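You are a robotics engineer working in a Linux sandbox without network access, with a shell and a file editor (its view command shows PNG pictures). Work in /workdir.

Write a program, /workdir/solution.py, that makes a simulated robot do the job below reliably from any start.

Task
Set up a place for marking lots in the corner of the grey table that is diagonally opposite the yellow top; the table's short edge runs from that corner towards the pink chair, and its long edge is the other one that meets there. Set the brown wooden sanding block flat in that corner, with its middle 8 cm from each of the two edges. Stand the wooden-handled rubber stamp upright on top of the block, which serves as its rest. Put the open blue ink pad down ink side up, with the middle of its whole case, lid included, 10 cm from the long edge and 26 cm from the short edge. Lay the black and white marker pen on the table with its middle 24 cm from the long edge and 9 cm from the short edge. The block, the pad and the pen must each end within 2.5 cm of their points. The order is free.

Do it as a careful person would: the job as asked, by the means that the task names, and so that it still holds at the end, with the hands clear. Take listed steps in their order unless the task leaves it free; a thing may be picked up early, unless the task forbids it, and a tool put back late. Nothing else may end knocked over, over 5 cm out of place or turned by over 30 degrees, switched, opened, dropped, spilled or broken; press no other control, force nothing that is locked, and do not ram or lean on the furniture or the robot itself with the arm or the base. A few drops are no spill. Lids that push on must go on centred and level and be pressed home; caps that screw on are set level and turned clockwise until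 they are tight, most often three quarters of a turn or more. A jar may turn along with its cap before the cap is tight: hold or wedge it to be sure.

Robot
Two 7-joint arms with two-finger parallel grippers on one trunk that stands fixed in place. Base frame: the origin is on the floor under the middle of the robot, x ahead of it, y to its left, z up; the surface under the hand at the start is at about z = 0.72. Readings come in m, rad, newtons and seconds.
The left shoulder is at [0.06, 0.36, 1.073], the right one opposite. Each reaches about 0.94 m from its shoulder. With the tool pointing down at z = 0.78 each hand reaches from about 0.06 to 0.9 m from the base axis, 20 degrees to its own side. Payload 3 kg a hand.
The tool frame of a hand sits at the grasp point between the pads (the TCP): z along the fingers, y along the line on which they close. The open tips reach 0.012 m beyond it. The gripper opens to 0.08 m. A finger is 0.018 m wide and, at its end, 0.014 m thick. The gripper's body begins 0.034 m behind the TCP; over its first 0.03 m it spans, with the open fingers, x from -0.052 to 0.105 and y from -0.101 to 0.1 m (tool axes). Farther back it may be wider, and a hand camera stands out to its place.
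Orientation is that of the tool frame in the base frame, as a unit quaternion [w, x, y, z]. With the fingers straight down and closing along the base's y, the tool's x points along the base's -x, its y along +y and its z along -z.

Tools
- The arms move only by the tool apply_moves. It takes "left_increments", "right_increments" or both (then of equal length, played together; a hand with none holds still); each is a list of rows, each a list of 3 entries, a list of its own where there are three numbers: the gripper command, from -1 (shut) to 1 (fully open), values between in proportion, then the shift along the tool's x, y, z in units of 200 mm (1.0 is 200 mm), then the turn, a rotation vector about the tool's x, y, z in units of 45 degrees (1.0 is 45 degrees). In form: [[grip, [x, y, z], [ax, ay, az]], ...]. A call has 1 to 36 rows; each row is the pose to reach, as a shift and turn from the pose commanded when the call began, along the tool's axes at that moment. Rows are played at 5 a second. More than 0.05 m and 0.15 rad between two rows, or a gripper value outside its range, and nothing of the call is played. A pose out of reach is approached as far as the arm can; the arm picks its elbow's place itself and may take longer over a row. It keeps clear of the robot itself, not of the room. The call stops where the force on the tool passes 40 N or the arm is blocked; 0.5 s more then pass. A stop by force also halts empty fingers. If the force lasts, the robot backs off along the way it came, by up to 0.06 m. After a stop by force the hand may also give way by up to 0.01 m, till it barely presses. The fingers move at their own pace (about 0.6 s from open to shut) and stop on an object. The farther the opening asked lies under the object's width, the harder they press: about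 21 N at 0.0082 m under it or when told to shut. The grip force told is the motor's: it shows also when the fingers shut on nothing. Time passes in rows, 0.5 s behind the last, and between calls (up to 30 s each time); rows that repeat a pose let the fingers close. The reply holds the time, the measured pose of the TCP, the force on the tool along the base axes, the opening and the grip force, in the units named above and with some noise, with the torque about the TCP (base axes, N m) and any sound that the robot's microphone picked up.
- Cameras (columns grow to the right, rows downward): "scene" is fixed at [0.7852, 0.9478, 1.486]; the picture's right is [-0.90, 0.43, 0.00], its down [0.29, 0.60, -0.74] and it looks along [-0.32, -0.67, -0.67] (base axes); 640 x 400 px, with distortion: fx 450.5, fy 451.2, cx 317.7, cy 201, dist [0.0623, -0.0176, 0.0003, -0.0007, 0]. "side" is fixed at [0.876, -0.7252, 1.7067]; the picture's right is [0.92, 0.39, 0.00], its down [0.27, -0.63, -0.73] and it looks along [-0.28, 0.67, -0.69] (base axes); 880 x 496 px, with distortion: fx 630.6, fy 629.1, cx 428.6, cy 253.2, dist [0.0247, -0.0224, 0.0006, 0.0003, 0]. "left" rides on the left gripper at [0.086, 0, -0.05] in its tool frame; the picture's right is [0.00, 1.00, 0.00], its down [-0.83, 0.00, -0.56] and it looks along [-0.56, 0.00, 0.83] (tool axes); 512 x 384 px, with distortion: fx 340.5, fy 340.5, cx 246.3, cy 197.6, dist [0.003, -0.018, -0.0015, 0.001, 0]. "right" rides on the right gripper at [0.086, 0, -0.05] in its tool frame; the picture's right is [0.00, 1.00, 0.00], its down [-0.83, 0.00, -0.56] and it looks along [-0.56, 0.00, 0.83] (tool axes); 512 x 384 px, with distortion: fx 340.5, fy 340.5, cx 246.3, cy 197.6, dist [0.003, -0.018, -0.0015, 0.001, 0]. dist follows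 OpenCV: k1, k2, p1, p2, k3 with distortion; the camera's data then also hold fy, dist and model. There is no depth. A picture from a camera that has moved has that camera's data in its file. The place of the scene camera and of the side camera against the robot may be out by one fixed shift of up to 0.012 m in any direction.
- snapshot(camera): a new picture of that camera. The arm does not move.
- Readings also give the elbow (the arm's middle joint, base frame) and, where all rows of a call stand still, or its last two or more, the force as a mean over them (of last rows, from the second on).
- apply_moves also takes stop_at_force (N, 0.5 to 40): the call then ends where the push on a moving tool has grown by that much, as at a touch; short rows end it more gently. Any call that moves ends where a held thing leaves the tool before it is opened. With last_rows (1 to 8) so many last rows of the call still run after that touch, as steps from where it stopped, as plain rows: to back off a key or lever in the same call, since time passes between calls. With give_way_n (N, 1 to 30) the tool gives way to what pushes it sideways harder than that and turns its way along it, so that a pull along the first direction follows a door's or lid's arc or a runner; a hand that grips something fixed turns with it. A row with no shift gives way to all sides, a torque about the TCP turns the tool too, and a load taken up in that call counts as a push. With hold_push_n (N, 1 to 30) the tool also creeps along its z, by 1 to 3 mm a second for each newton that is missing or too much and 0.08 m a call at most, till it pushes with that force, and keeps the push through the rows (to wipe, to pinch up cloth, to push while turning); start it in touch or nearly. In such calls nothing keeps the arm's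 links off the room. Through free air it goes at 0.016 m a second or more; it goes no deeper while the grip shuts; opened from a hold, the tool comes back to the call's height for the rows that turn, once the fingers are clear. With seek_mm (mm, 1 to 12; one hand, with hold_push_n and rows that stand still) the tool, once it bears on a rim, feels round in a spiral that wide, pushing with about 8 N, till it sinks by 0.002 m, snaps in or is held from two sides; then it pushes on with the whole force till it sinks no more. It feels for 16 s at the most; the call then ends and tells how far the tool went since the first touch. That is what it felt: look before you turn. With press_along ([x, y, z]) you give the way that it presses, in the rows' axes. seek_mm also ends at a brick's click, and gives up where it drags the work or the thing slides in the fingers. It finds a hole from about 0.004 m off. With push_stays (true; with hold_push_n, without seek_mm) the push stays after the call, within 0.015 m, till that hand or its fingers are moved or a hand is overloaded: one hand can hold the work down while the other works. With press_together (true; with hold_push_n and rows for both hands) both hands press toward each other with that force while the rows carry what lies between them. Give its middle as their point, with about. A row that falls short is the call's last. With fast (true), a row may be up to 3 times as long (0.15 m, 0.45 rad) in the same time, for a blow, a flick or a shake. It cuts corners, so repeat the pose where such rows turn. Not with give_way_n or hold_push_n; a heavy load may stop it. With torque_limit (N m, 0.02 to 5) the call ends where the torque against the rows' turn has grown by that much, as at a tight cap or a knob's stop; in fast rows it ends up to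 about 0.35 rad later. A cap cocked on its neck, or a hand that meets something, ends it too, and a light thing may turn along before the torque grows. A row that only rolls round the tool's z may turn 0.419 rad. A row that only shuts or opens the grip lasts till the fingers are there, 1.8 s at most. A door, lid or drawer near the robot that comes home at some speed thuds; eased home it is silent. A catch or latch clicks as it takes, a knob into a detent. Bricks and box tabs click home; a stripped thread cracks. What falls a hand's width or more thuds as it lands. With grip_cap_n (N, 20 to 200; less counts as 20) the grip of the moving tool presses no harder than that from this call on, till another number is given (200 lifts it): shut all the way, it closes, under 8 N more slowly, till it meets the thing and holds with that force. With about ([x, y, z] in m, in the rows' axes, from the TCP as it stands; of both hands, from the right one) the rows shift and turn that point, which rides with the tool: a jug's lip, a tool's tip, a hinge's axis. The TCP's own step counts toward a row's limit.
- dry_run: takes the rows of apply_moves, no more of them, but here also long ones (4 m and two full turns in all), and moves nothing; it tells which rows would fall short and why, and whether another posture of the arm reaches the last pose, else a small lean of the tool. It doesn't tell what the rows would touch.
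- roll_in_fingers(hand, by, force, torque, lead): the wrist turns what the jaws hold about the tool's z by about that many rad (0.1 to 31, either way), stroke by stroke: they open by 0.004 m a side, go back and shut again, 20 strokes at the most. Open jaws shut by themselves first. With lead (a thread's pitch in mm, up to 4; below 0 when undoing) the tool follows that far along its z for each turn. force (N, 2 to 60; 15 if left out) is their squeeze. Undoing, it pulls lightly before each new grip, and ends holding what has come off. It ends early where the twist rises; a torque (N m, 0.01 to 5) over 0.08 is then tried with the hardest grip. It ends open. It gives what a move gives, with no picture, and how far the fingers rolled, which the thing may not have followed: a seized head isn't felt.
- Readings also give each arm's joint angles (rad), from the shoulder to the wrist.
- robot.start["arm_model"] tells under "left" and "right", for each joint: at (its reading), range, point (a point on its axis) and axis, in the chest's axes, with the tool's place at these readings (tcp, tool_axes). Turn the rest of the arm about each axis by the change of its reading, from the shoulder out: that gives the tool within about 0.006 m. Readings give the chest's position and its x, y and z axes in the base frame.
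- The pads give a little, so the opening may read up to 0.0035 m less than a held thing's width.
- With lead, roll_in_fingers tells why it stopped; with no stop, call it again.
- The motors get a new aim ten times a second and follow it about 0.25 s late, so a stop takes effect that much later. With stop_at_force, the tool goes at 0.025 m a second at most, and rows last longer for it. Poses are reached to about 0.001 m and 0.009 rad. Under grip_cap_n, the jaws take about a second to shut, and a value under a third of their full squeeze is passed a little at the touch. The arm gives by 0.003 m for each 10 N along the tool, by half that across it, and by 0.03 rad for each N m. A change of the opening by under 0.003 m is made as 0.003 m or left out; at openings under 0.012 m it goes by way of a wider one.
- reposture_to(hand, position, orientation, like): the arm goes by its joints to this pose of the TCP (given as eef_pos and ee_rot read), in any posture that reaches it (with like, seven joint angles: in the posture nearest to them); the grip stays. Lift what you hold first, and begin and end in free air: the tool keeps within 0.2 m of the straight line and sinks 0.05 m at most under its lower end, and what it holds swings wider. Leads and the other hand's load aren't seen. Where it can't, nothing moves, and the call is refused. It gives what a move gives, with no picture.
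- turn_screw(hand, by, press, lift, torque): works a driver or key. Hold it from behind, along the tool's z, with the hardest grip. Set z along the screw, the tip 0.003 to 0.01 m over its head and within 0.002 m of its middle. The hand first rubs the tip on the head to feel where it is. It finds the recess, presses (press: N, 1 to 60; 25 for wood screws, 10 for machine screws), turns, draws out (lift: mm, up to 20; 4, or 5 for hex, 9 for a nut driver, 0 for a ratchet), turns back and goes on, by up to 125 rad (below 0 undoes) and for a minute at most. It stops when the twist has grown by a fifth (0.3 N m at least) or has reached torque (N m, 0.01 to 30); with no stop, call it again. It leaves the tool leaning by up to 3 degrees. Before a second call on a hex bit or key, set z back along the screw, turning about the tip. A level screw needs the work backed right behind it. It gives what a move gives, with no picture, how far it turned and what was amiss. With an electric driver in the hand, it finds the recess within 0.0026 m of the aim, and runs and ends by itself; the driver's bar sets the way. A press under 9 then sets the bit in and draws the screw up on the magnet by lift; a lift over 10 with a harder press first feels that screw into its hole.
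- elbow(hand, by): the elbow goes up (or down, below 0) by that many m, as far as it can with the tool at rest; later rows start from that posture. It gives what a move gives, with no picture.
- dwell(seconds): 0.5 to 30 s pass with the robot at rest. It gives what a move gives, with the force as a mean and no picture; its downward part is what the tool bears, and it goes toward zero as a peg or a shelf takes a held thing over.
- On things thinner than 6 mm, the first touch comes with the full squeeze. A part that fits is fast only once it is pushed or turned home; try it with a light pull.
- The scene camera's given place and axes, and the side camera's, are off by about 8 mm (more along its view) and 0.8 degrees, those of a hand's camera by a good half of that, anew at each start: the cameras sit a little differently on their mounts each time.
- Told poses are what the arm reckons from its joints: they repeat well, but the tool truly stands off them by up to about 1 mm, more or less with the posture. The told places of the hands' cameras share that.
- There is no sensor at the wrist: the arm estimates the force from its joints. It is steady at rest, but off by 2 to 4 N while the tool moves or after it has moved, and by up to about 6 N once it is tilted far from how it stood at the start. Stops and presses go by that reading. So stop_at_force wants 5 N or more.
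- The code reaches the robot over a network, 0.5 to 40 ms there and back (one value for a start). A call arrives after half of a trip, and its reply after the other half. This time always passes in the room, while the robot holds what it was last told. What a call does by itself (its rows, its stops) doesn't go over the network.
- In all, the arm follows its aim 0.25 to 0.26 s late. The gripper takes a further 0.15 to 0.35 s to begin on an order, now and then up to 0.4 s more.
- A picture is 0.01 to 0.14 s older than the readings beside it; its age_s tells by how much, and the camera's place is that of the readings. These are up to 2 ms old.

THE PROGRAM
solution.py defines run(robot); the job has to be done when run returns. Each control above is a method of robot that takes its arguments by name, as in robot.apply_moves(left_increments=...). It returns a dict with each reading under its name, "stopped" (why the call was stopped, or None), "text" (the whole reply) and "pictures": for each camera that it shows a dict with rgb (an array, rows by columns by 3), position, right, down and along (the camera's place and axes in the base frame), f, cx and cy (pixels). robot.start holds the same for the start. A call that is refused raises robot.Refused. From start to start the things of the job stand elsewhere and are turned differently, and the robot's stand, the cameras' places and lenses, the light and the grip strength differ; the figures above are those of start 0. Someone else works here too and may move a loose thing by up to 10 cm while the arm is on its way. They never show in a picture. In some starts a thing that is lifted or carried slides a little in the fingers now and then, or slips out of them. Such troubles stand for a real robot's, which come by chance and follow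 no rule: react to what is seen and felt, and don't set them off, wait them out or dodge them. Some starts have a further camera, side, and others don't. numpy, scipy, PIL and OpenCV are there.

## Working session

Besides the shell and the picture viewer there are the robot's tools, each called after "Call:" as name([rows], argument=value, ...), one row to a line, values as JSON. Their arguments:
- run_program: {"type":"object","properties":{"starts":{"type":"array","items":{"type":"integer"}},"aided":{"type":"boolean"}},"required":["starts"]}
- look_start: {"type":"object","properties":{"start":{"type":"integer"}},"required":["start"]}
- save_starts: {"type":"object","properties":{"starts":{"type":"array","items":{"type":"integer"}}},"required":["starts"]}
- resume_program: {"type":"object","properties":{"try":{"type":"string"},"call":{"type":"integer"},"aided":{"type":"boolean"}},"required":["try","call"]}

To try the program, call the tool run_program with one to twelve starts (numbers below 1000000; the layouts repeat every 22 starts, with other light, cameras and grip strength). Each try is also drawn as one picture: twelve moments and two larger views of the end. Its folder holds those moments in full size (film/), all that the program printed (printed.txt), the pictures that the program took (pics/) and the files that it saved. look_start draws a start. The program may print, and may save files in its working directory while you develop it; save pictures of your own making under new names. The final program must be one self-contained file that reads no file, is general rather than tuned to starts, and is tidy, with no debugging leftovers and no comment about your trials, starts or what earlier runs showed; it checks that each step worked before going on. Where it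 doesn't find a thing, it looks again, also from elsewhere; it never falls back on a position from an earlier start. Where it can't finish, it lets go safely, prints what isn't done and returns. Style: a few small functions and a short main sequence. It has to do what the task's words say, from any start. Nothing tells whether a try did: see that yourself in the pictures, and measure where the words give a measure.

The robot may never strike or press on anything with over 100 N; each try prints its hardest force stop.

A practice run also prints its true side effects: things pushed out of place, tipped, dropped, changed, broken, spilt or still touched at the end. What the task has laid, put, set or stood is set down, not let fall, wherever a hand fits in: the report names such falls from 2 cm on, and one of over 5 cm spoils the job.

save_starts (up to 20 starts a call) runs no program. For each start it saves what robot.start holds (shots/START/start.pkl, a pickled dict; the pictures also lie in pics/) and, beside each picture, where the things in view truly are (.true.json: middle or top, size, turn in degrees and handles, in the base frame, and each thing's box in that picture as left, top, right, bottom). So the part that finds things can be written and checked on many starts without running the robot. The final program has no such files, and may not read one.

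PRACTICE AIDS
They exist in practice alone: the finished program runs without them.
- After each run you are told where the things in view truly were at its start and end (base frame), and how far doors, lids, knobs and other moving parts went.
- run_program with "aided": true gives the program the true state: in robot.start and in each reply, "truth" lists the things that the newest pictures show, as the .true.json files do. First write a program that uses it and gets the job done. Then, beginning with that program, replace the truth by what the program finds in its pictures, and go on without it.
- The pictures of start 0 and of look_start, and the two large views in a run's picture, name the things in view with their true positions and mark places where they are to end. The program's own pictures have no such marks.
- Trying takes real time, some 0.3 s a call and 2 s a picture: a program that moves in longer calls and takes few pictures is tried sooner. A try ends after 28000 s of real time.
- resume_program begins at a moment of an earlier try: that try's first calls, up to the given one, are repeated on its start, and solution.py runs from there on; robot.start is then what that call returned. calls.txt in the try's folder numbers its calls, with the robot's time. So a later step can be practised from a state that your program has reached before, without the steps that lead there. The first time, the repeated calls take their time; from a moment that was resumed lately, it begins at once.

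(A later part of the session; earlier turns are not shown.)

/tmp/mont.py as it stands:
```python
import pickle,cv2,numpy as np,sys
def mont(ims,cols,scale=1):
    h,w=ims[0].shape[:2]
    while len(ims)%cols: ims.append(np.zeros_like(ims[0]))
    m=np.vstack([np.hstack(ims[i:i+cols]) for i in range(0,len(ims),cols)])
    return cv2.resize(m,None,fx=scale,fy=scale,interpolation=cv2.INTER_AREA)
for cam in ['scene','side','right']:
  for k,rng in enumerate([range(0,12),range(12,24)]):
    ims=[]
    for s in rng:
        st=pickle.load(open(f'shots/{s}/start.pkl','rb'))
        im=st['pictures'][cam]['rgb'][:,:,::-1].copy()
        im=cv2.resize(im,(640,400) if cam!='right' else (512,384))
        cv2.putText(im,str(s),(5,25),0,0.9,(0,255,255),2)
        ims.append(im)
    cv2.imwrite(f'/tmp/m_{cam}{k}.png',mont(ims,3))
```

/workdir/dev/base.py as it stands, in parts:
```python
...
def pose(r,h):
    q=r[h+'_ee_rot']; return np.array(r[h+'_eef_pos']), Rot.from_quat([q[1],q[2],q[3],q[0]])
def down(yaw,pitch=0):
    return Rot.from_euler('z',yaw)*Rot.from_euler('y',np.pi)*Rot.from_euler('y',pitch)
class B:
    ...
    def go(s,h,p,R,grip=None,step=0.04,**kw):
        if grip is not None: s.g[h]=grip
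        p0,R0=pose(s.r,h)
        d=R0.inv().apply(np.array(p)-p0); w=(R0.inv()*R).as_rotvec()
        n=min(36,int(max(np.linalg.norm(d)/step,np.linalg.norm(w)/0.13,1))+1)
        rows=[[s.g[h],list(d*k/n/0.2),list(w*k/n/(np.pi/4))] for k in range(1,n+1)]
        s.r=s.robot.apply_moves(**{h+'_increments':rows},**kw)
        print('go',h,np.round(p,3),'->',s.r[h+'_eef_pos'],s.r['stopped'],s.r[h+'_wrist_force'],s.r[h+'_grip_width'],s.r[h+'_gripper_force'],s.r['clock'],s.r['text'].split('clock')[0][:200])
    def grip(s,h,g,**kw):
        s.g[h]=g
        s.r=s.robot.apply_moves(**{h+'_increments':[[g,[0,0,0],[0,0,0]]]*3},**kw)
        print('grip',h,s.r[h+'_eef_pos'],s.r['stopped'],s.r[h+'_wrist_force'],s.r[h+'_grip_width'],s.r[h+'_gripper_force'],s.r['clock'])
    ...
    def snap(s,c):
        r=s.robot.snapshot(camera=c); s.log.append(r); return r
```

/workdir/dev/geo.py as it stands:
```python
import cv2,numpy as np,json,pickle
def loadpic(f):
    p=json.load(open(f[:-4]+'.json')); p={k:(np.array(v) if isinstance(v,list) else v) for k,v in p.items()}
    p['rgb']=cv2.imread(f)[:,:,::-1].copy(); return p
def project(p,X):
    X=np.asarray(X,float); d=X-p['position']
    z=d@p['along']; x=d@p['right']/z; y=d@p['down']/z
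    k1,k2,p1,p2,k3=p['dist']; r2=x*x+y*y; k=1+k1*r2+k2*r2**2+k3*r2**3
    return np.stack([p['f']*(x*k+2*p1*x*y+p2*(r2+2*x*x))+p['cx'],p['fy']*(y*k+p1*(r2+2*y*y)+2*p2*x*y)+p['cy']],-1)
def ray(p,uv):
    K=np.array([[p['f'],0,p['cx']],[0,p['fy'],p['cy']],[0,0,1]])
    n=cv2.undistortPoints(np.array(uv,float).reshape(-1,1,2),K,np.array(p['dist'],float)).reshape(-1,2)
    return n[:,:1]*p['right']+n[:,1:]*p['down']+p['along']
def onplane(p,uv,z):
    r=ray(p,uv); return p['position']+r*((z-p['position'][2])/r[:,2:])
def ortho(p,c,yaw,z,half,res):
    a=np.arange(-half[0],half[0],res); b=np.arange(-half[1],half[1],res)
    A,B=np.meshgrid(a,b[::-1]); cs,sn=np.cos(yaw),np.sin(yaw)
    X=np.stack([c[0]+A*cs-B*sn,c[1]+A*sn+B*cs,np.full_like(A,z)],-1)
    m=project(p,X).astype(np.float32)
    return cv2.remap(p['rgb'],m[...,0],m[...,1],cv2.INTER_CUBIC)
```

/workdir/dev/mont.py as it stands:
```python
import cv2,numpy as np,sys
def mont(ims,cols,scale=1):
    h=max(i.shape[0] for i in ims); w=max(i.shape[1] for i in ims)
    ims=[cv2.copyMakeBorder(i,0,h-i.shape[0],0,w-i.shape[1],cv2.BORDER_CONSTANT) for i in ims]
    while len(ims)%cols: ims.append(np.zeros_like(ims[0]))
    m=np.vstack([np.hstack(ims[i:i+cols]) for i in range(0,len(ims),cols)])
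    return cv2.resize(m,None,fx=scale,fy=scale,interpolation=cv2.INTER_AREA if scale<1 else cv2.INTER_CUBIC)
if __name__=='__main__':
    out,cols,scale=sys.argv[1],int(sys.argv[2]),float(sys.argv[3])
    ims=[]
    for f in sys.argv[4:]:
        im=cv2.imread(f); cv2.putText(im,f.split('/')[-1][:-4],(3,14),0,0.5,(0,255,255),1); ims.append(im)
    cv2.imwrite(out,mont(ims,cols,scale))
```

```bash
cd /workdir; cat dev/base.py > solution.py; cat >> solution.py <<'E'
def run(robot):
    b=B(robot)
    T={t['name']:t for t in robot.start['truth']}
    def tr(n): return [(t['centre'],t['yaw'],t['tilt']) for t in b.r['truth'] if t['name']==n]
    b.go('right',[0.45,-0.4,1.0],down(0))
    pad=np.array(T['ink pad']['centre']); V=np.array([.7071,.7071,0]); U=np.array([.7071,-.7071,0])
    R=down(np.radians(-45)); h='left'
    def at(p,z): return np.array([p[0],p[1],z])
    b.go(h,at(pad-0.036*V,0.80),R,-1)
    for u,v in [(0,-0.07),(0,-0.036),(0,-0.0165),(0,-0.012),(-0.054,-0.036)]:
        b.go(h,at(pad+v*V+u*U,0.755),R,-1)
        b.go(h,at(pad+v*V+u*U,0.725),R,-1,stop_at_force=6,step=0.004)
        b.go(h,at(pad+v*V+u*U,0.755),R,-1)
    b.go(h,at(pad+0.0365*V,0.80),R,1); b.snap(h)
    b.go(h,at(pad+0.0365*V,0.76),R,1); b.snap(h)
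    b.go(h,at(pad+0.0365*V,0.725),R,1,stop_at_force=6,step=0.004); b.snap(h)
    p,_=pose(b.r,h)
    b.go(h,at(pad+0.0365*V,p[2]+0.001),R,1)
    b.grip(h,-1); b.snap(h); print(b.log[-1]['truth'][:0])
    b.go(h,at(pad+0.036*V,0.78),R); b.snap(h); b.snap('scene'); 
    b.go(h,at(pad+0.036*V-0.1*U,0.78),R); print(tr('ink pad'))
    b.go(h,at(pad+0.036*V-0.1*U,0.725),R,stop_at_force=6,step=0.004)
    b.grip(h,1)
    b.go(h,at(pad+0.036*V-0.1*U,0.80),R);b.snap(h)
    b.go(h,at(pad+0.036*V-0.1*U,0.80),R);print(tr('ink pad'))
    pad=np.array(tr('ink pad')[0][0])
    b.go(h,at(pad-0.071*V,0.77),R,-0.4)
    b.go(h,at(pad-0.071*V,0.738),R,-0.4,step=0.01)
    b.grip(h,-1); b.snap(h)
    b.go(h,at(pad-0.071*V,0.76),R,step=0.005); b.snap(h); b.snap('side')
    b.go(h,at(pad-0.071*V,0.76),R);print(tr('ink pad'))
    b.go(h,at(pad-0.071*V,0.725),R,stop_at_force=6,step=0.004)
    b.grip(h,-0.4)
    b.go(h,at(pad-0.071*V,0.8),R)
E
```

```text
(no output)
```

Call:
run_program(starts=[0], aided=true)

```text
start 0: the program ran to its end; ended at 52 s after 46 calls; force stops 0; side effects: none; picture: runs/006_start0/film.png
truly, at the start (base frame, m): sanding block middle [0.837, 0.437, 0.735], turned 170.0 degrees; work table top [0.967, 0.15, 0.72], turned 135.0 degrees; ink pad middle [0.684, 0.098, 0.728], turned 135.0 degrees; marker pen middle [0.503, -0.238, 0.729], turned 135.0 degrees; rubber stamp middle [0.66, -0.146, 0.759], turned -138.0 degrees; kitchen scale tare button middle [0.735, 0.015, 0.739], slid to -0.0 (shut 0.0, open 0.002); lot card middle [0.672, -0.297, 0.72], turned -135.0 degrees; kitchen scale middle [0.834, -0.007, 0.729], turned -135.0 degrees; red cord lock plunger middle [0.772, -0.333, 0.73], slid to -0.0 (shut 0.0, open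 0.003); cord lock middle [0.778, -0.33, 0.73], turned -157.0 degrees; cord lock middle [0.753, -0.357, 0.73], turned -119.0 degrees
truly, at the end (base frame, m): sanding block middle [0.837, 0.437, 0.735], turned 170.0 degrees; work table top [0.967, 0.15, 0.72], turned 135.0 degrees; ink pad middle [0.617, 0.167, 0.728], turned 135.0 degrees; marker pen middle [0.503, -0.238, 0.729], turned 135.0 degrees; rubber stamp middle [0.66, -0.146, 0.759], turned -138.0 degrees; kitchen scale tare button middle [0.735, 0.015, 0.739], slid to -0.0 (shut 0.0, open 0.002); kitchen scale middle [0.834, -0.007, 0.729], turned -135.0 degrees; lot card middle [0.672, -0.297, 0.72], turned -135.0 degrees; cord lock middle [0.751, -0.394, 0.73], turned -65.0 degrees; white cord lock plunger middle [0.75, -0.363, 0.73], slid to -0.0 (shut 0.0, open 0.003); cord lock middle [0.753, -0.357, 0.73], turned -119.0 degrees; cord lock middle [0.773, -0.423, 0.73], turned -36.0 degrees; cord lock middle [0.776, -0.371, 0.73], turned -83.0 degrees; red cord lock plunger middle [0.772, -0.333, 0.73], slid to -0.0 (shut 0.0, open 0.003); cord lock middle [0.778, -0.33, 0.73], turned -157.0 degrees; cord lock middle [0.788, -0.401, 0.73], turned -25.0 degrees
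truly, parts that move: kitchen scale tare button slides from 0 (shut) to 2 (open) mm: -0 at the start, -0 to -0 on the way, -0 at the end; red cord lock plunger slides from 0 (shut) to 3 (open) mm: -0 at the start, -0 to -0 on the way, -0 at the end; white cord lock plunger slides from 0 (shut) to 3 (open) mm: -0 at the start, -0 to -0 on the way, -0 at the end
ged by as much as was asked; the commanded pose now lies on the row's line, as far along as the tool got [1.1, 0.4, 1.5] 0.0 16.1 23.6 
go left [0.62  0.111 0.755] -> [0.6205, 0.1117, 0.7545] None [1.6, 0.0, 0.2] 0.0 16.7 24.6 
go left [0.71  0.124 0.8  ] -> [0.7093, 0.1237, 0.7999] None [0.9, -0.3, 0.2] 0.08 0.0 25.9 
go left [0.71  0.124 0.76 ] -> [0.7102, 0.1237, 0.761] None [0.9, 0.3, 1.1] 0.08 0.0 26.9 
go left [0.71  0.124 0.725] -> [0.7102, 0.1242, 0.7363] stopped in row 8 (left hand): the force on the tool changed by as much as was asked; the commanded pose now lies on the row's line, as far along as the tool got [0.8, -1.0, 2.2] 0.08 0.1 29.2 
go left [0.71  0.124 0.737] -> [0.7099, 0.1229, 0.7372] None [1.1, 0.1, 0.1] 0.08 0.0 30.2 
grip left [0.7099, 0.123, 0.7371] None [0.2, -0.1, 1.7] 0.0752 20.9 31.7
[]
go left [0.709 0.123 0.78 ] -> [0.7087, 0.1235, 0.7798] None [2.1, 0.1, -0.3] 0.0752 20.8 32.7 
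go left [0.639 0.194 0.78 ] -> [0.6394, 0.195, 0.7802] None [1.7, 0.6, 0.0] 0.0752 20.4 34.3 
[([0.617, 0.169, 0.771], 135.0, 0)]
go left [0.639 0.194 0.725] -> [0.639, 0.1941, 0.7371] stopped in row 13 (left hand): the force on the tool changed by as much as was asked; the commanded pose now lies on the row's line, as far along as the tool got [1.9, -1.2, 0.4] 0.0752 20.8 37.5 
grip left [0.639, 0.1941, 0.7371] None [1.6, -0.7, 0.3] 0.08 0.1 39.0
go left [0.639 0.194 0.8  ] -> [0.6382, 0.194, 0.7997] None [2.0, 0.2, -0.8] 0.08 0.1 40.0 
go left [0.639 0.194 0.8  ] -> [0.6393, 0.1937, 0.8002] None [1.1, -0.1, 0.4] 0.08 0.1 41.0 
[([0.617, 0.168, 0.728], 136.0, 0)]
go left [0.567 0.118 0.77 ] -> [0.5666, 0.1184, 0.7705] None [1.6, 0.7, 0.7] 0.024 0.0 42.1 
go left [0.567 0.118 0.738] -> [0.567, 0.117, 0.7384] None [0.7, -0.5, 1.4] 0.024 0.0 43.5 
grip left [0.567, 0.117, 0.738] None [1.5, 0.1, 1.2] 0.0024 20.8 45.0
go left [0.567 0.118 0.76 ] -> [0.5663, 0.1184, 0.7598] None [0.8, 0.3, -0.6] 0.0024 21.1 46.6 
go left [0.567 0.118 0.76 ] -> [0.5671, 0.118, 0.7603] None [0.6, -0.4, -1.2] 0.0024 21.2 47.7 
[([0.618, 0.167, 0.744], 135.0, 5)]
go left [0.567 0.118 0.725] -> [0.5669, 0.1175, 0.7379] stopped in row 8 (left hand): the force on the tool changed by as much as was asked; the commanded pose now lies on the row's line, as far along as the tool got [2.2, 0.1, 1.0] 0.0024 21.0 49.7 
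grip left [0.5669, 0.1175, 0.7379] None [2.4, 0.2, 0.3] 0.0244 0.0 51.3
go left [0.567 0.118 0.8  ] -> [0.5664, 0.1183, 0.7995] None [1.6, -0.3, -1.1] 0.0244 0.1 52.2
```

```bash
cd /workdir; grep "stopped" runs/006_start0/printed.txt | cut -c1-70; python3 dev/mont.py /tmp/b.png 4 0.8 $(ls runs/006_start0/pics/*left.png | grep -v 000_ )
```

```text
go left [0.635 0.049 0.725] -> [0.6347, 0.0481, 0.7409] stopped in row
go left [0.659 0.073 0.725] -> [0.6587, 0.0726, 0.7361] stopped in row
go left [0.672 0.086 0.725] -> [0.6732, 0.0857, 0.7363] stopped in row
go left [0.676 0.09  0.725] -> [0.6755, 0.0902, 0.7482] stopped in row
go left [0.62  0.111 0.725] -> [0.6205, 0.1098, 0.7411] stopped in row
go left [0.71  0.124 0.725] -> [0.7102, 0.1242, 0.7363] stopped in row
go left [0.639 0.194 0.725] -> [0.639, 0.1941, 0.7371] stopped in row 
go left [0.567 0.118 0.725] -> [0.5669, 0.1175, 0.7379] stopped in row
```

View /tmp/b.png

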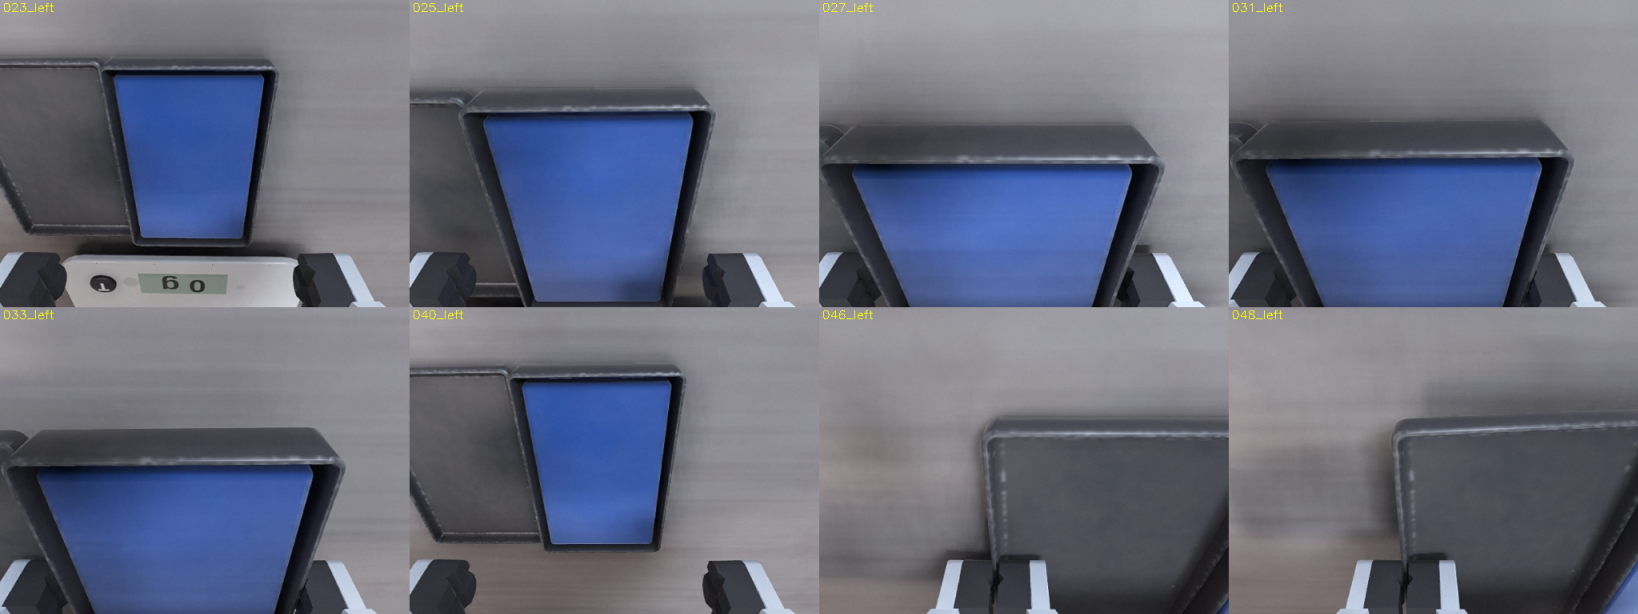

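```bash
cd /workdir; cat > /tmp/o.py <<'E'
import sys; sys.path.insert(0,'dev')
from geo import *; from mont import mont
import glob
def tf(s):
    T=[t for t in json.load(open(f'shots/{s}/pics/000_scene.true.json'))['things'] if t['name']=='work table'][0]
    a=np.radians(T['yaw']); ex=np.array([np.cos(a),np.sin(a)]); ey=np.array([-ex[1],ex[0]])
    C=np.array(T['top'][:2])+ex*0.735/2+ey*1.22/2
    return C,-ex,-ey
ims=[]
for z in [0.0,0.72,0.87]:
  acc=0;n=0
  st=[]
  for s in range(40):
    C,U,V=tf(s)
    for c in ['scene','side']:
        p=loadpic(f'shots/{s}/pics/000_{c}.png')
        a=np.arange(-0.9,1.3,0.004); b=np.arange(1.4,-1.2,-0.004); A,B=np.meshgrid(a,b)
        X=np.dstack([C[0]+A*U[0]+B*V[0],C[1]+A*U[1]+B*V[1],np.full_like(A,z)])
        d=X-p['position']; zz=d@p['along']; ok=(zz>0.1)&(np.abs(d@p['right'])<zz*1.1)&(np.abs(d@p['down'])<zz*0.8)
        m=project(p,X).astype(np.float32); h,w=p['rgb'].shape[:2]
        ok&=(m[...,0]>0)&(m[...,0]<w-1)&(m[...,1]>0)&(m[...,1]<h-1)
        o=cv2.remap(p['rgb'],m[...,0],m[...,1],cv2.INTER_LINEAR)
        acc=acc+o*ok[...,None].astype(float); n=n+ok
  o=(acc/np.maximum(n,1)[...,None]).astype(np.uint8)[:,:,::-1].copy()
  for g in np.arange(-1.2,1.41,0.2):
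      x=int((g+0.9)/0.004); y=int((1.4-g)/0.004)
      cv2.line(o,(x,0),(x,8),(0,255,0),1); cv2.putText(o,f'{g:.1f}',(x-10,20),0,0.35,(0,255,0),1)
      cv2.line(o,(0,y),(8,y),(0,255,0),1); cv2.putText(o,f'{g:.1f}',(10,y+3),0,0.35,(0,255,0),1)
  ims.append(o)
cv2.imwrite('/tmp/a.png',mont(ims,3,1.15))
ims=[]
for s in range(12):
    for c in ['left','right']:
        p=loadpic(f'shots/{s}/pics/000_{c}.png'); o=p['rgb'][280:,:,::-1].copy(); cv2.line(o,(246,0),(246,104),(0,255,0),1); cv2.line(o,(0,35),(512,35),(0,255,0),1); ims.append(o)
cv2.imwrite('/tmp/b.png',mont(ims,4,0.8))
E
python3 /tmp/o.py; python3 - <<'E'
import pickle,numpy as np
from scipy.spatial.transform import Rotation as Rot
for s in range(6):
    st=pickle.load(open(f'/workdir/shots/{s}/start.pkl','rb'))
    for h in ['left','right']:
        q=st[h+'_ee_rot'];R=Rot.from_quat([q[1],q[2],q[3],q[0]]);p=st['pictures'][h]
        print(s,h,R.inv().apply(p['position']-st[h+'_eef_pos']).round(4),R.inv().apply(p['along']).round(3),p['cx'],p['cy'],p['dist'])
E
```

```text
0 left [ 0.0858  0.0004 -0.0508] [-0.562 -0.001  0.828] 246.3 197.6 [ 0.003  -0.018  -0.0015  0.001   0.    ]
0 right [ 0.0867  0.0004 -0.0509] [-0.562 -0.001  0.827] 246.3 197.6 [ 0.003  -0.018  -0.0015  0.001   0.    ]
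1 left [ 0.0861  0.0008 -0.0508] [-0.562  0.     0.827] 246.3 197.6 [ 0.003  -0.018  -0.0015  0.001   0.    ]
1 right [ 0.0868  0.0002 -0.0511] [-0.562  0.001  0.828] 246.3 197.6 [ 0.003  -0.018  -0.0015  0.001   0.    ]
2 left [ 0.0858 -0.0001 -0.051 ] [-0.562 -0.     0.827] 246.3 197.6 [ 0.003  -0.018  -0.0015  0.001   0.    ]
2 right [ 0.0858  0.0006 -0.0508] [-0.561 -0.001  0.828] 246.3 197.6 [ 0.003  -0.018  -0.0015  0.001   0.    ]
3 left [ 0.0859  0.0003 -0.0509] [-0.561 -0.001  0.828] 246.3 197.6 [ 0.003  -0.018  -0.0015  0.001   0.    ]
3 right [ 0.0865  0.0004 -0.0508] [-0.56  -0.001  0.828] 246.3 197.6 [ 0.003  -0.018  -0.0015  0.001   0.    ]
4 left [ 0.0861 -0.0005 -0.0508] [-0.562 -0.002  0.828] 246.3 197.6 [ 0.003  -0.018  -0.0015  0.001   0.    ]
4 right [ 0.0855  0.0006 -0.0512] [-0.561 -0.001  0.828] 246.3 197.6 [ 0.003  -0.018  -0.0015  0.001   0.    ]
5 left [ 0.0855  0.0002 -0.0507] [-0.562 -0.001  0.827] 246.3 197.6 [ 0.003  -0.018  -0.0015  0.001   0.    ]
5 right [ 0.0865  0.0003 -0.0506] [-0.562 -0.     0.827] 246.3 197.6 [ 0.003  -0.018  -0.0015  0.001   0.    ]
```

View /tmp/a.png

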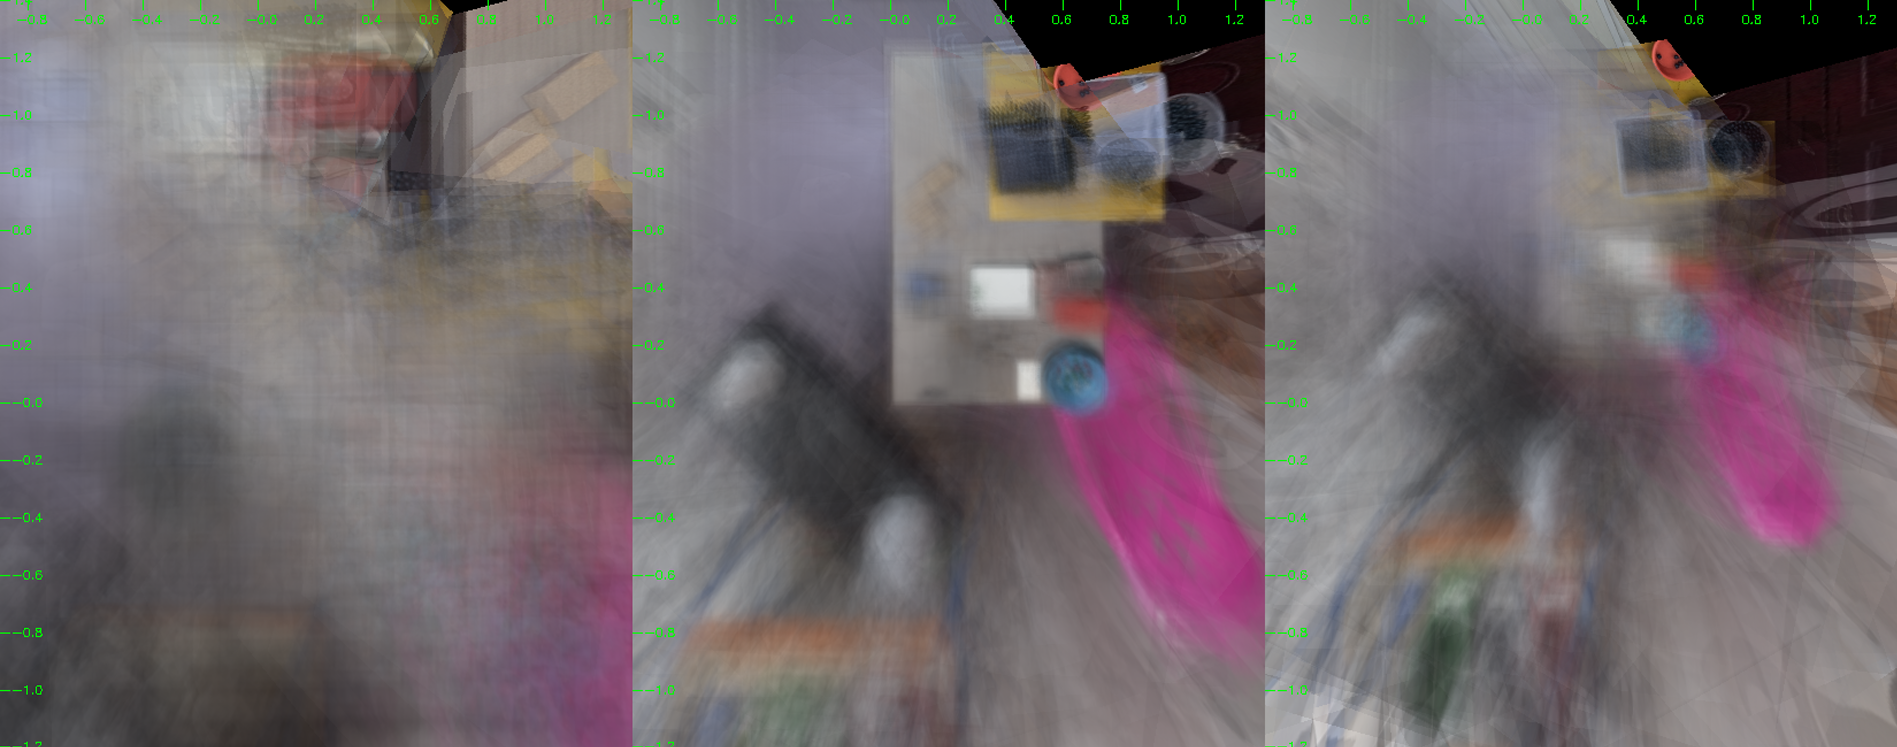

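View /tmp/b.png

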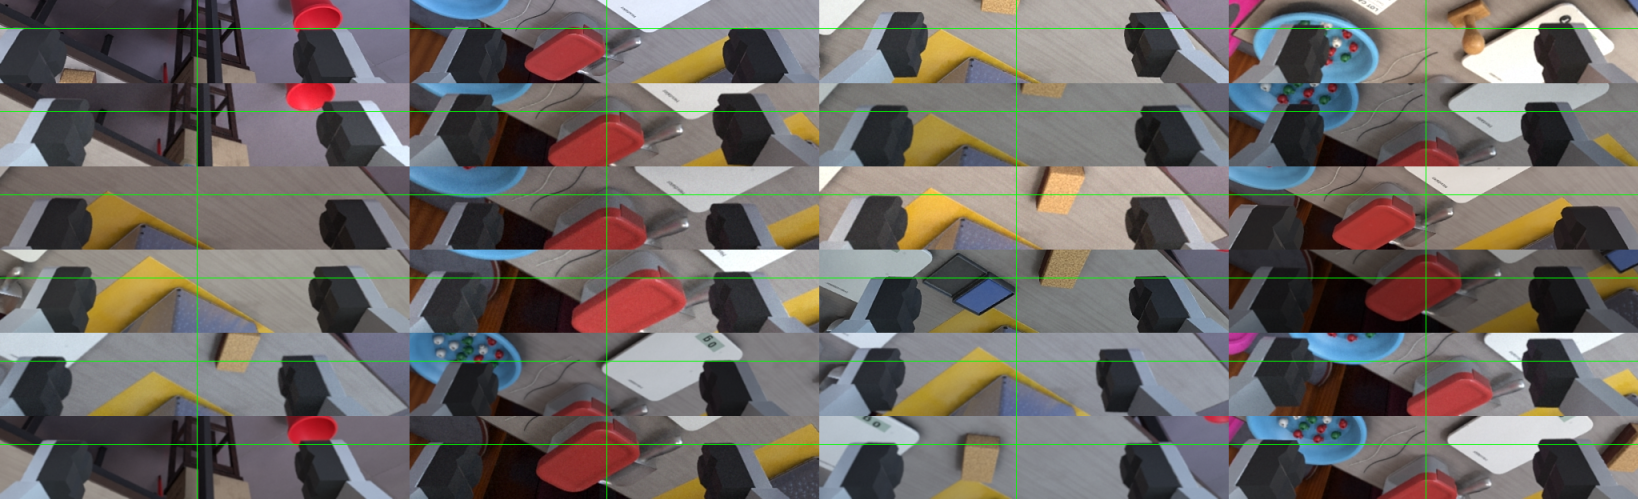

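```bash
cd /workdir; cat > /tmp/o.py <<'E'
import sys; sys.path.insert(0,'dev')
from geo import *; from mont import mont
ims=[]
def grid(o,res,half):
    for g in np.arange(-0.08,0.081,0.01):
        x=int((g+half[0])/res); y=int((half[1]-g)/res)
        cv2.line(o,(x,0),(x,10 if abs(g)>1e-6 else 30),(0,255,0),1); cv2.line(o,(0,y),(10 if abs(g)>1e-6 else 30,y),(0,255,0),1)
    return o
p=loadpic('runs/004_start0/pics/021_right.png')
ims.append(grid(ortho(p,[0.503,-0.238],np.radians(135),0.729,(0.08,0.05),0.00025)[:,:,::-1].copy(),0.00025,(0.08,0.05)))
# vertical slice through the stamp
for f,yaw in [('runs/004_start0/pics/017_right.png',42),('runs/005_start0/pics/040_right.png',132)]:
    p=loadpic(f); a=np.arange(-0.05,0.05,0.00025); b=np.arange(0.09,-0.01,-0.00025); A,B=np.meshgrid(a,b); y=np.radians(yaw)
    X=np.dstack([0.66+A*np.cos(y),-0.146+A*np.sin(y),0.72+B]); m=project(p,X).astype(np.float32)
    ims.append(grid(cv2.remap(p['rgb'],m[...,0],m[...,1],cv2.INTER_CUBIC)[:,:,::-1].copy(),0.00025,(0.05,0.09)))
cv2.imwrite('/tmp/a.png',np.hstack([i[:400] for i in ims]))
E
python3 /tmp/o.py
```

```text
(no output)
```

View /tmp/a.png

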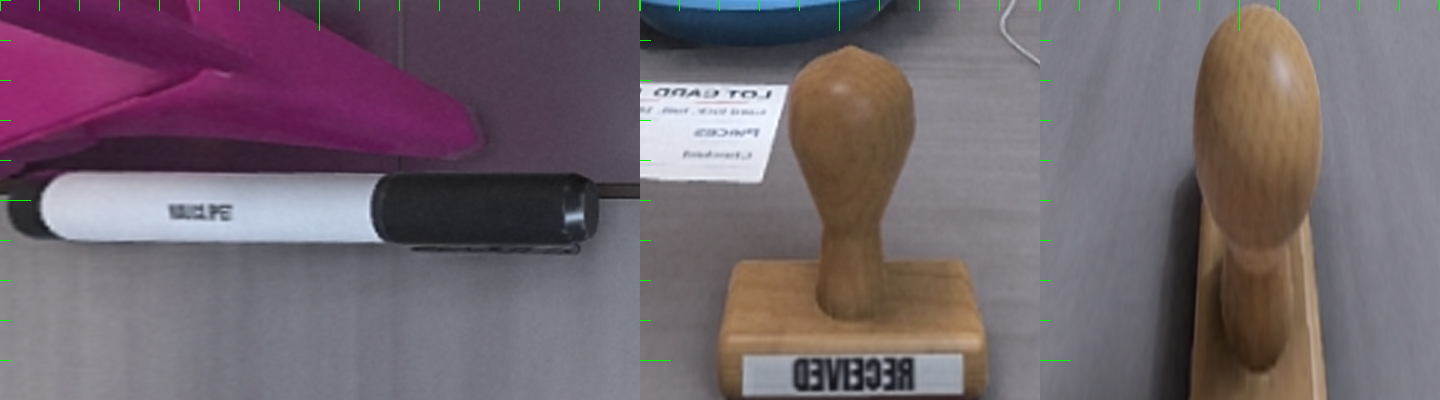

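```bash
cd /workdir; cat > dev/aided.py <<'E'
import itertools
import numpy as np
from scipy.spatial.transform import Rotation

TABLE_Z = 0.72
TRAVEL_Z = 0.96
HOVER = 0.075
UP = np.array([0, 0, 1.0, 0, 0])
SIDE = {"left": 1, "right": -1}
SIZE = {"block": (0.11, 0.062, 0.03), "stamp": (0.062, 0.032, 0.078), "pad": (0.11, 0.144, 0.016), "pen": (0.135, 0.02, 0.018)}
GOAL = {"block": (0.08, 0.08), "pad": (0.10, 0.26), "pen": (0.24, 0.09)}
NAMES = {"sanding block": "block", "rubber stamp": "stamp", "ink pad": "pad", "marker pen": "pen"}


def wrap(a):
    return (a + np.pi) % (2 * np.pi) - np.pi

def spin(a):
    c, s = np.cos(a), np.sin(a)
    return np.array([[c, -s, 0], [s, c, 0], [0, 0, 1]])

def attitude(pose):
    return Rotation.from_euler("ZY", np.stack([pose[..., 3], np.pi + pose[..., 4]], -1))

def line(a, b, step, turn=0.12):
    n = int(max(np.linalg.norm(b[:3] - a[:3]) / step, np.abs(b[3:] - a[3:]).sum() / turn)) + 1
    return np.linspace(a, b, n + 1)[1:]


class Arm:
    def __init__(self, robot, name):
        self.robot, self.name, self.side = robot, name, SIDE[name]
        self.state, self.opening = robot.start, 0.08
        self.shoulder = np.array([0.06, 0.36 * self.side, 1.073])

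    def read(self, key):
        return self.state[f"{self.name}_{key}"]

    def twist(self, pose):
        """Angle of the last joint from the middle of its range."""
        d = pose[:2] - self.shoulder[:2]
        return pose[3] - np.arctan2(d[1], d[0]) + self.side * np.pi / 4

    def unwind(self, pose):
        t = self.twist(pose)
        return pose + [0, 0, 0, wrap(t) - t, 0]

    def rotation(self):
        return Rotation.from_quat(np.roll(self.read("ee_rot"), -1))

    def pose(self):
        m = self.rotation().as_matrix()
        return self.unwind(np.array([*self.read("eef_pos"), np.arctan2(-m[0, 1], m[1, 1]), np.arctan2(m[2, 0], -m[2, 2])]))

    def reaches(self, pose):
        axis = attitude(pose).apply([0, 0, 1])
        d = pose[:3] - self.shoulder
        along = d @ axis
        wrist = np.hypot(along - 0.207, np.linalg.norm(d - along * axis) - 0.088)
        return wrist < 0.712 and abs(self.twist(pose)) < 2.65

    def rows(self, poses):
        poses, back = np.array(poses), self.rotation().inv()
        shifts = back.apply(poses[:, :3] - self.read("eef_pos")) / 0.2
        turns = (back * attitude(poses)).as_rotvec() / (np.pi / 4)
        return {f"{self.name}_increments": [[self.opening / 0.04 - 1, s.tolist(), t.tolist()] for s, t in zip(shifts, turns)]}

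    def path(self, stops, step, turn=0.12):
        stops = [self.pose(), *stops]
        return np.vstack([line(a, b, step, turn) for a, b in zip(stops, stops[1:])])

    def can_follow(self, stops):
        r = self.robot.dry_run(**self.rows(self.path(stops, 0.5, 1.0)))
        if "every row is in reach" not in r: print("   dry:", self.name, r["text"][:260])
        return "every row is in reach" in r

    def move(self, *stops, step=0.04, **limits):
        path = self.path(stops, step)
        for part in np.array_split(path, (len(path) + 34) // 35):
            self.state = self.robot.apply_moves(**self.rows([*part, part[-1]]), **limits)
            if self.state["stopped"]:
                print("   stopped:", self.name, self.read("eef_pos"), self.read("grip_width"), self.state["stopped"][:150], self.state["clock"])
                return False
        e = np.linalg.norm(self.pose()[:3] - path[-1][:3])
        if e > 0.003: print("   short by", round(e, 4), self.state["text"][-300:])
        return e < 0.005

    def lower(self, pose):
        """Goes down until it touches; returns the height that is left."""
        for _ in range(2):
            if self.move(pose, step=0.005 if self.pose()[2] - pose[2] < 0.15 else 0.01, stop_at_force=7):
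                break
        return self.pose()[2] - pose[2]

    def grip(self, opening):
        self.opening = opening
        self.state = self.robot.apply_moves(**{f"{self.name}_increments": [[opening / 0.04 - 1, [0, 0, 0], [0, 0, 0]]] * 2})
        return self.read("grip_width")

    def high(self, pose):
        return np.array([*pose[:2], max(pose[2], TRAVEL_Z), *pose[3:]])

    def park_pose(self):
        return np.array([0.36, 0.56 * self.side, 1.12, 0, 0])

    def park(self):
        self.move(self.high(self.pose()), self.park_pose())


# grips: offset in the thing's frame, turn of the hand against the thing, tilt, opening, width, cost
def grips(name):
    for tilt in np.radians([0, -15, 15, 30, 40]):
        low = 0.012 * np.cos(tilt) + 0.009 * abs(np.sin(tilt))
        cost = abs(tilt) * 4
        if name == "stamp":
            for turn in np.arange(12) * np.pi / 6:
                yield dict(at=[0, 0, 0.055], turn=turn, tilt=tilt, opening=0.056, width=0.031, depth=0.008, cost=cost)
            continue
        for turn, x in itertools.product([0, np.pi], [0, -0.015, 0.015, -0.03, 0.03]):
            c = cost + abs(x) * 60
            if name == "block":
                yield dict(at=[x, 0, low + 0.005], turn=turn, tilt=tilt, opening=0.08, width=0.062, depth=0.014, cost=c)
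            if name == "pen":
                yield dict(at=[x + 0.005, 0, low + 0.002], turn=turn, tilt=tilt, opening=0.032, width=0.017, depth=0.005, cost=c)
            if name == "pad":
                yield dict(at=[x, -0.0355, low + 0.005], turn=turn, tilt=tilt, opening=0.08, width=0.073, depth=0.007, cost=c)


def hand_at(place, grip):
    return np.array([*(place[:3] + spin(place[3]) @ grip["at"]), place[3] + grip["turn"], grip["tilt"]])


def surface(name, place):
    l, w, h = SIZE[name]
    def block(l, w, z0, z1):
        g = np.meshgrid(np.linspace(-l / 2, l / 2, int(l / 0.01) + 2), np.linspace(-w / 2, w / 2, int(w / 0.01) + 2), np.linspace(z0, z1, int((z1 - z0) / 0.015) + 2))
        return np.stack(g, -1).reshape(-1, 3)
    pts = np.vstack([block(l, w, 0, 0.018), block(0.028, 0.028, 0.03, h)]) if name == "stamp" else block(l, w, 0, h)
    return pts @ spin(place[3]).T + place[:3]


def box_gap(points, low, high):
    return np.linalg.norm(np.maximum(np.maximum(np.array(low) - points, points - high), 0), axis=-1).min()


def hand_gap(pose, opening, points):
    local = (points - pose[:3]) @ attitude(pose).as_matrix()
    local[:, 1] = np.abs(local[:, 1])
    return min(box_gap(local, [-0.01, 0, -0.034], [0.01, opening / 2 + 0.016, 0.012]), box_gap(local, [-0.052, 0, -0.2], [0.105, 0.101, -0.034]))


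def thing_gap(name, place, points):
    l, w, h = SIZE[name]
    return box_gap((points - place[:3]) @ spin(place[3]), [-l / 2, -w / 2, 0], [l / 2, w / 2, h])


class Job:
    def __init__(self, robot):
        self.robot = robot
        self.arms = [Arm(robot, n) for n in SIDE]
        self.things = {}
        self.log = []

    def look(self, arm, tag):
        r = self.robot.snapshot(camera=arm.name)
        pic = {k: v for k, v in r["pictures"][arm.name].items()}
        self.log.append(dict(tag=tag, arm=arm.name, pic=pic, truth=r["truth"], pose=arm.pose(), width=arm.read("grip_width")))
        for t in r["truth"]:
            if t["name"] in NAMES:
                n = NAMES[t["name"]]
                new = np.array([*t["centre"][:2], t["foot_top_z"][0], np.radians(t["yaw"])])
                if n in self.things and (np.linalg.norm(new - self.things[n]) > 0.004 or t["tilt"] > 3):
                    print("   seen", tag, n, self.things[n].round(3), "->", new.round(3), "tilt", t["tilt"], arm.state["clock"])
                self.things[n] = new
            if t["name"] == "work table":
                self.heading = np.radians(t["yaw"] + 180)
                self.corner = np.array([*t["top"][:2], TABLE_Z]) - spin(self.heading) @ [0.3675, 0.61, 0]

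    def survey(self):
        for arm in self.arms:
            arm.opening = 0
            for x, y, z, tilt in [(0.66, 0.27, 1.08, 5), (0.55, 0.22, 1.12, 15), (0.42, 0.2, 1.15, 25)]:
                arm.move(np.array([x, y * arm.side, z, 0, np.radians(tilt)]))
                self.look(arm, "survey")
            arm.park()

    def point(self, u, v):
        return self.corner + spin(self.heading) @ [u, v, 0]

    def goals(self, name):
        if name == "stamp":
            b = self.things["block"]
            return [b + [0, 0, 0.03, k * np.pi] for k in range(2)]
        return [np.array([*self.point(*GOAL[name]), self.heading + k * np.pi / 2]) for k in range(4)]

    def done(self, name):
        return np.linalg.norm(self.things[name][:3] - self.goals(name)[0][:3]) < 0.015

    def route(self, name, grip, start, end, others):
        vias = [None] + [self.point(u, v) for u in np.arange(0.08, 0.45, 0.07) for v in np.arange(0.08, 0.7, 0.1)]
        options = []
        for via, lift in itertools.product(vias, [0.03, 0.045, 0.095, 0.125]):
            z = max(TABLE_Z + lift, start[2] + 0.012, end[2] + 0.012)
            a, b = start.copy(), end.copy()
            a[2] = b[2] = z
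            stops = [a, b]
            if via is not None:
                d0, d1 = np.linalg.norm(via[:2] - a[:2]), np.linalg.norm(via[:2] - b[:2])
                stops.insert(1, np.array([*via[:2], z, a[3] + (b[3] - a[3]) * d0 / (d0 + d1)]))
            options.append((sum(np.linalg.norm(p[:3] - q[:3]) for p, q in zip(stops, stops[1:])) + 8 * lift, len(options), stops))
        for _, _, stops in sorted(options):
            samples = np.vstack([line(p, q, 0.015) for p, q in zip(stops, stops[1:])])
            if all(thing_gap(name, s, others) > 0.009 and hand_gap(hand_at(s, grip), grip["width"], others) > 0.009 for s in samples):
                return stops

    def plan(self, name, goals):
        start = self.things[name]
        others = np.vstack([surface(n, p) for n, p in self.things.items() if n != name])
        options = []
        for goal in goals:
            if thing_gap(name, goal + [0, 0, 0.01, 0], others) < 0.008:
                continue
            for arm, grip in itertools.product(self.arms, grips(name)):
                pick, put = arm.unwind(hand_at(start, grip)), arm.unwind(hand_at(goal, grip))
                if arm.reaches(pick) and arm.reaches(put):
                    cost = grip["cost"] + 0.3 * abs(put[3] - pick[3]) + 0.15 * (abs(pick[3]) + abs(put[3])) + abs(pick[1] - arm.shoulder[1])
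                    options.append((cost, len(options), arm, grip, pick, put, goal))
        tries = 0
        for cost, _, arm, grip, pick, put, goal in sorted(options):
            if min(hand_gap(p, grip["opening"], others) for p in (pick, put)) < 0.005:
                continue
            a = np.array([*start[:3], pick[3] - grip["turn"]])
            b = np.array([*goal[:3], put[3] - grip["turn"]])
            route = self.route(name, grip, a, b, others)
            if route is None:
                continue
            carry = [hand_at(s, grip) for s in route]
            if arm.can_follow([arm.high(pick), pick, *carry, put, arm.high(put)]):
                print("plan", name, arm.name, "cost %.2f" % cost, grip["at"], "tilt", np.degrees(grip["tilt"]).round(), pick.round(3), put.round(3), "z %.3f" % route[0][2], len(route))
                return arm, grip, pick, carry, put
            tries += 1
            if tries > 12:
                break

    def transfer(self, name, arm, grip, pick, carry, put):
        arm.opening = grip["opening"]
        before = self.things[name].copy()
        arm.move(arm.high(pick))
        self.look(arm, "above " + name)
        if np.linalg.norm(self.things[name] - before) > 0.004: return
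        arm.lower(pick + HOVER * UP)
        self.look(arm, "hover " + name)
        if np.linalg.norm(self.things[name] - before) > 0.004: return
        left = arm.lower(pick)
        self.look(arm, "down " + name)
        if left > grip["depth"] or np.linalg.norm(self.things[name] - before) > 0.004: return
        width = arm.grip(0)
        print("   left %.4f width %.4f" % (left, width), arm.state["clock"])
        if abs(width - grip["width"]) < 0.006:
            ok = arm.move(carry[0], step=0.012)
            self.look(arm, "lifted " + name)
            ok = ok and arm.move(*carry[1:], step=0.025)
            self.look(arm, "carried " + name)
            print("   carried", ok, arm.read("grip_width"), arm.state["clock"])
            if ok:
                left = arm.lower(put - 0.006 * UP)
                print("   set down at %.4f" % (left - 0.006))
        arm.grip(grip["opening"])
        arm.move(arm.pose() + HOVER * UP, step=0.02)
        self.look(arm, "after " + name)


def run(robot):
    import pickle
    job = Job(robot)
    for arm in job.arms:
        arm.park()
    job.survey()
    for _ in range(8):
        todo = [n for n in SIZE if not job.done(n)]
        if not todo:
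            break
        for name in todo:
            if name == "stamp" and "block" in todo:
                continue
            plan = job.plan(name, job.goals(name))
            if plan:
                job.transfer(name, *plan)
                plan[0].park()
                break
            print("no plan for", name)
        else:
            break
    job.survey()
    print("RESULT", {n: job.done(n) for n in SIZE})
    pickle.dump(job.log, open("log.pkl", "wb"))
E
cp dev/aided.py solution.py; df -h /workdir | tail -1
```

```text
/dev/vda        252G  1.7G   80G   2% /
```

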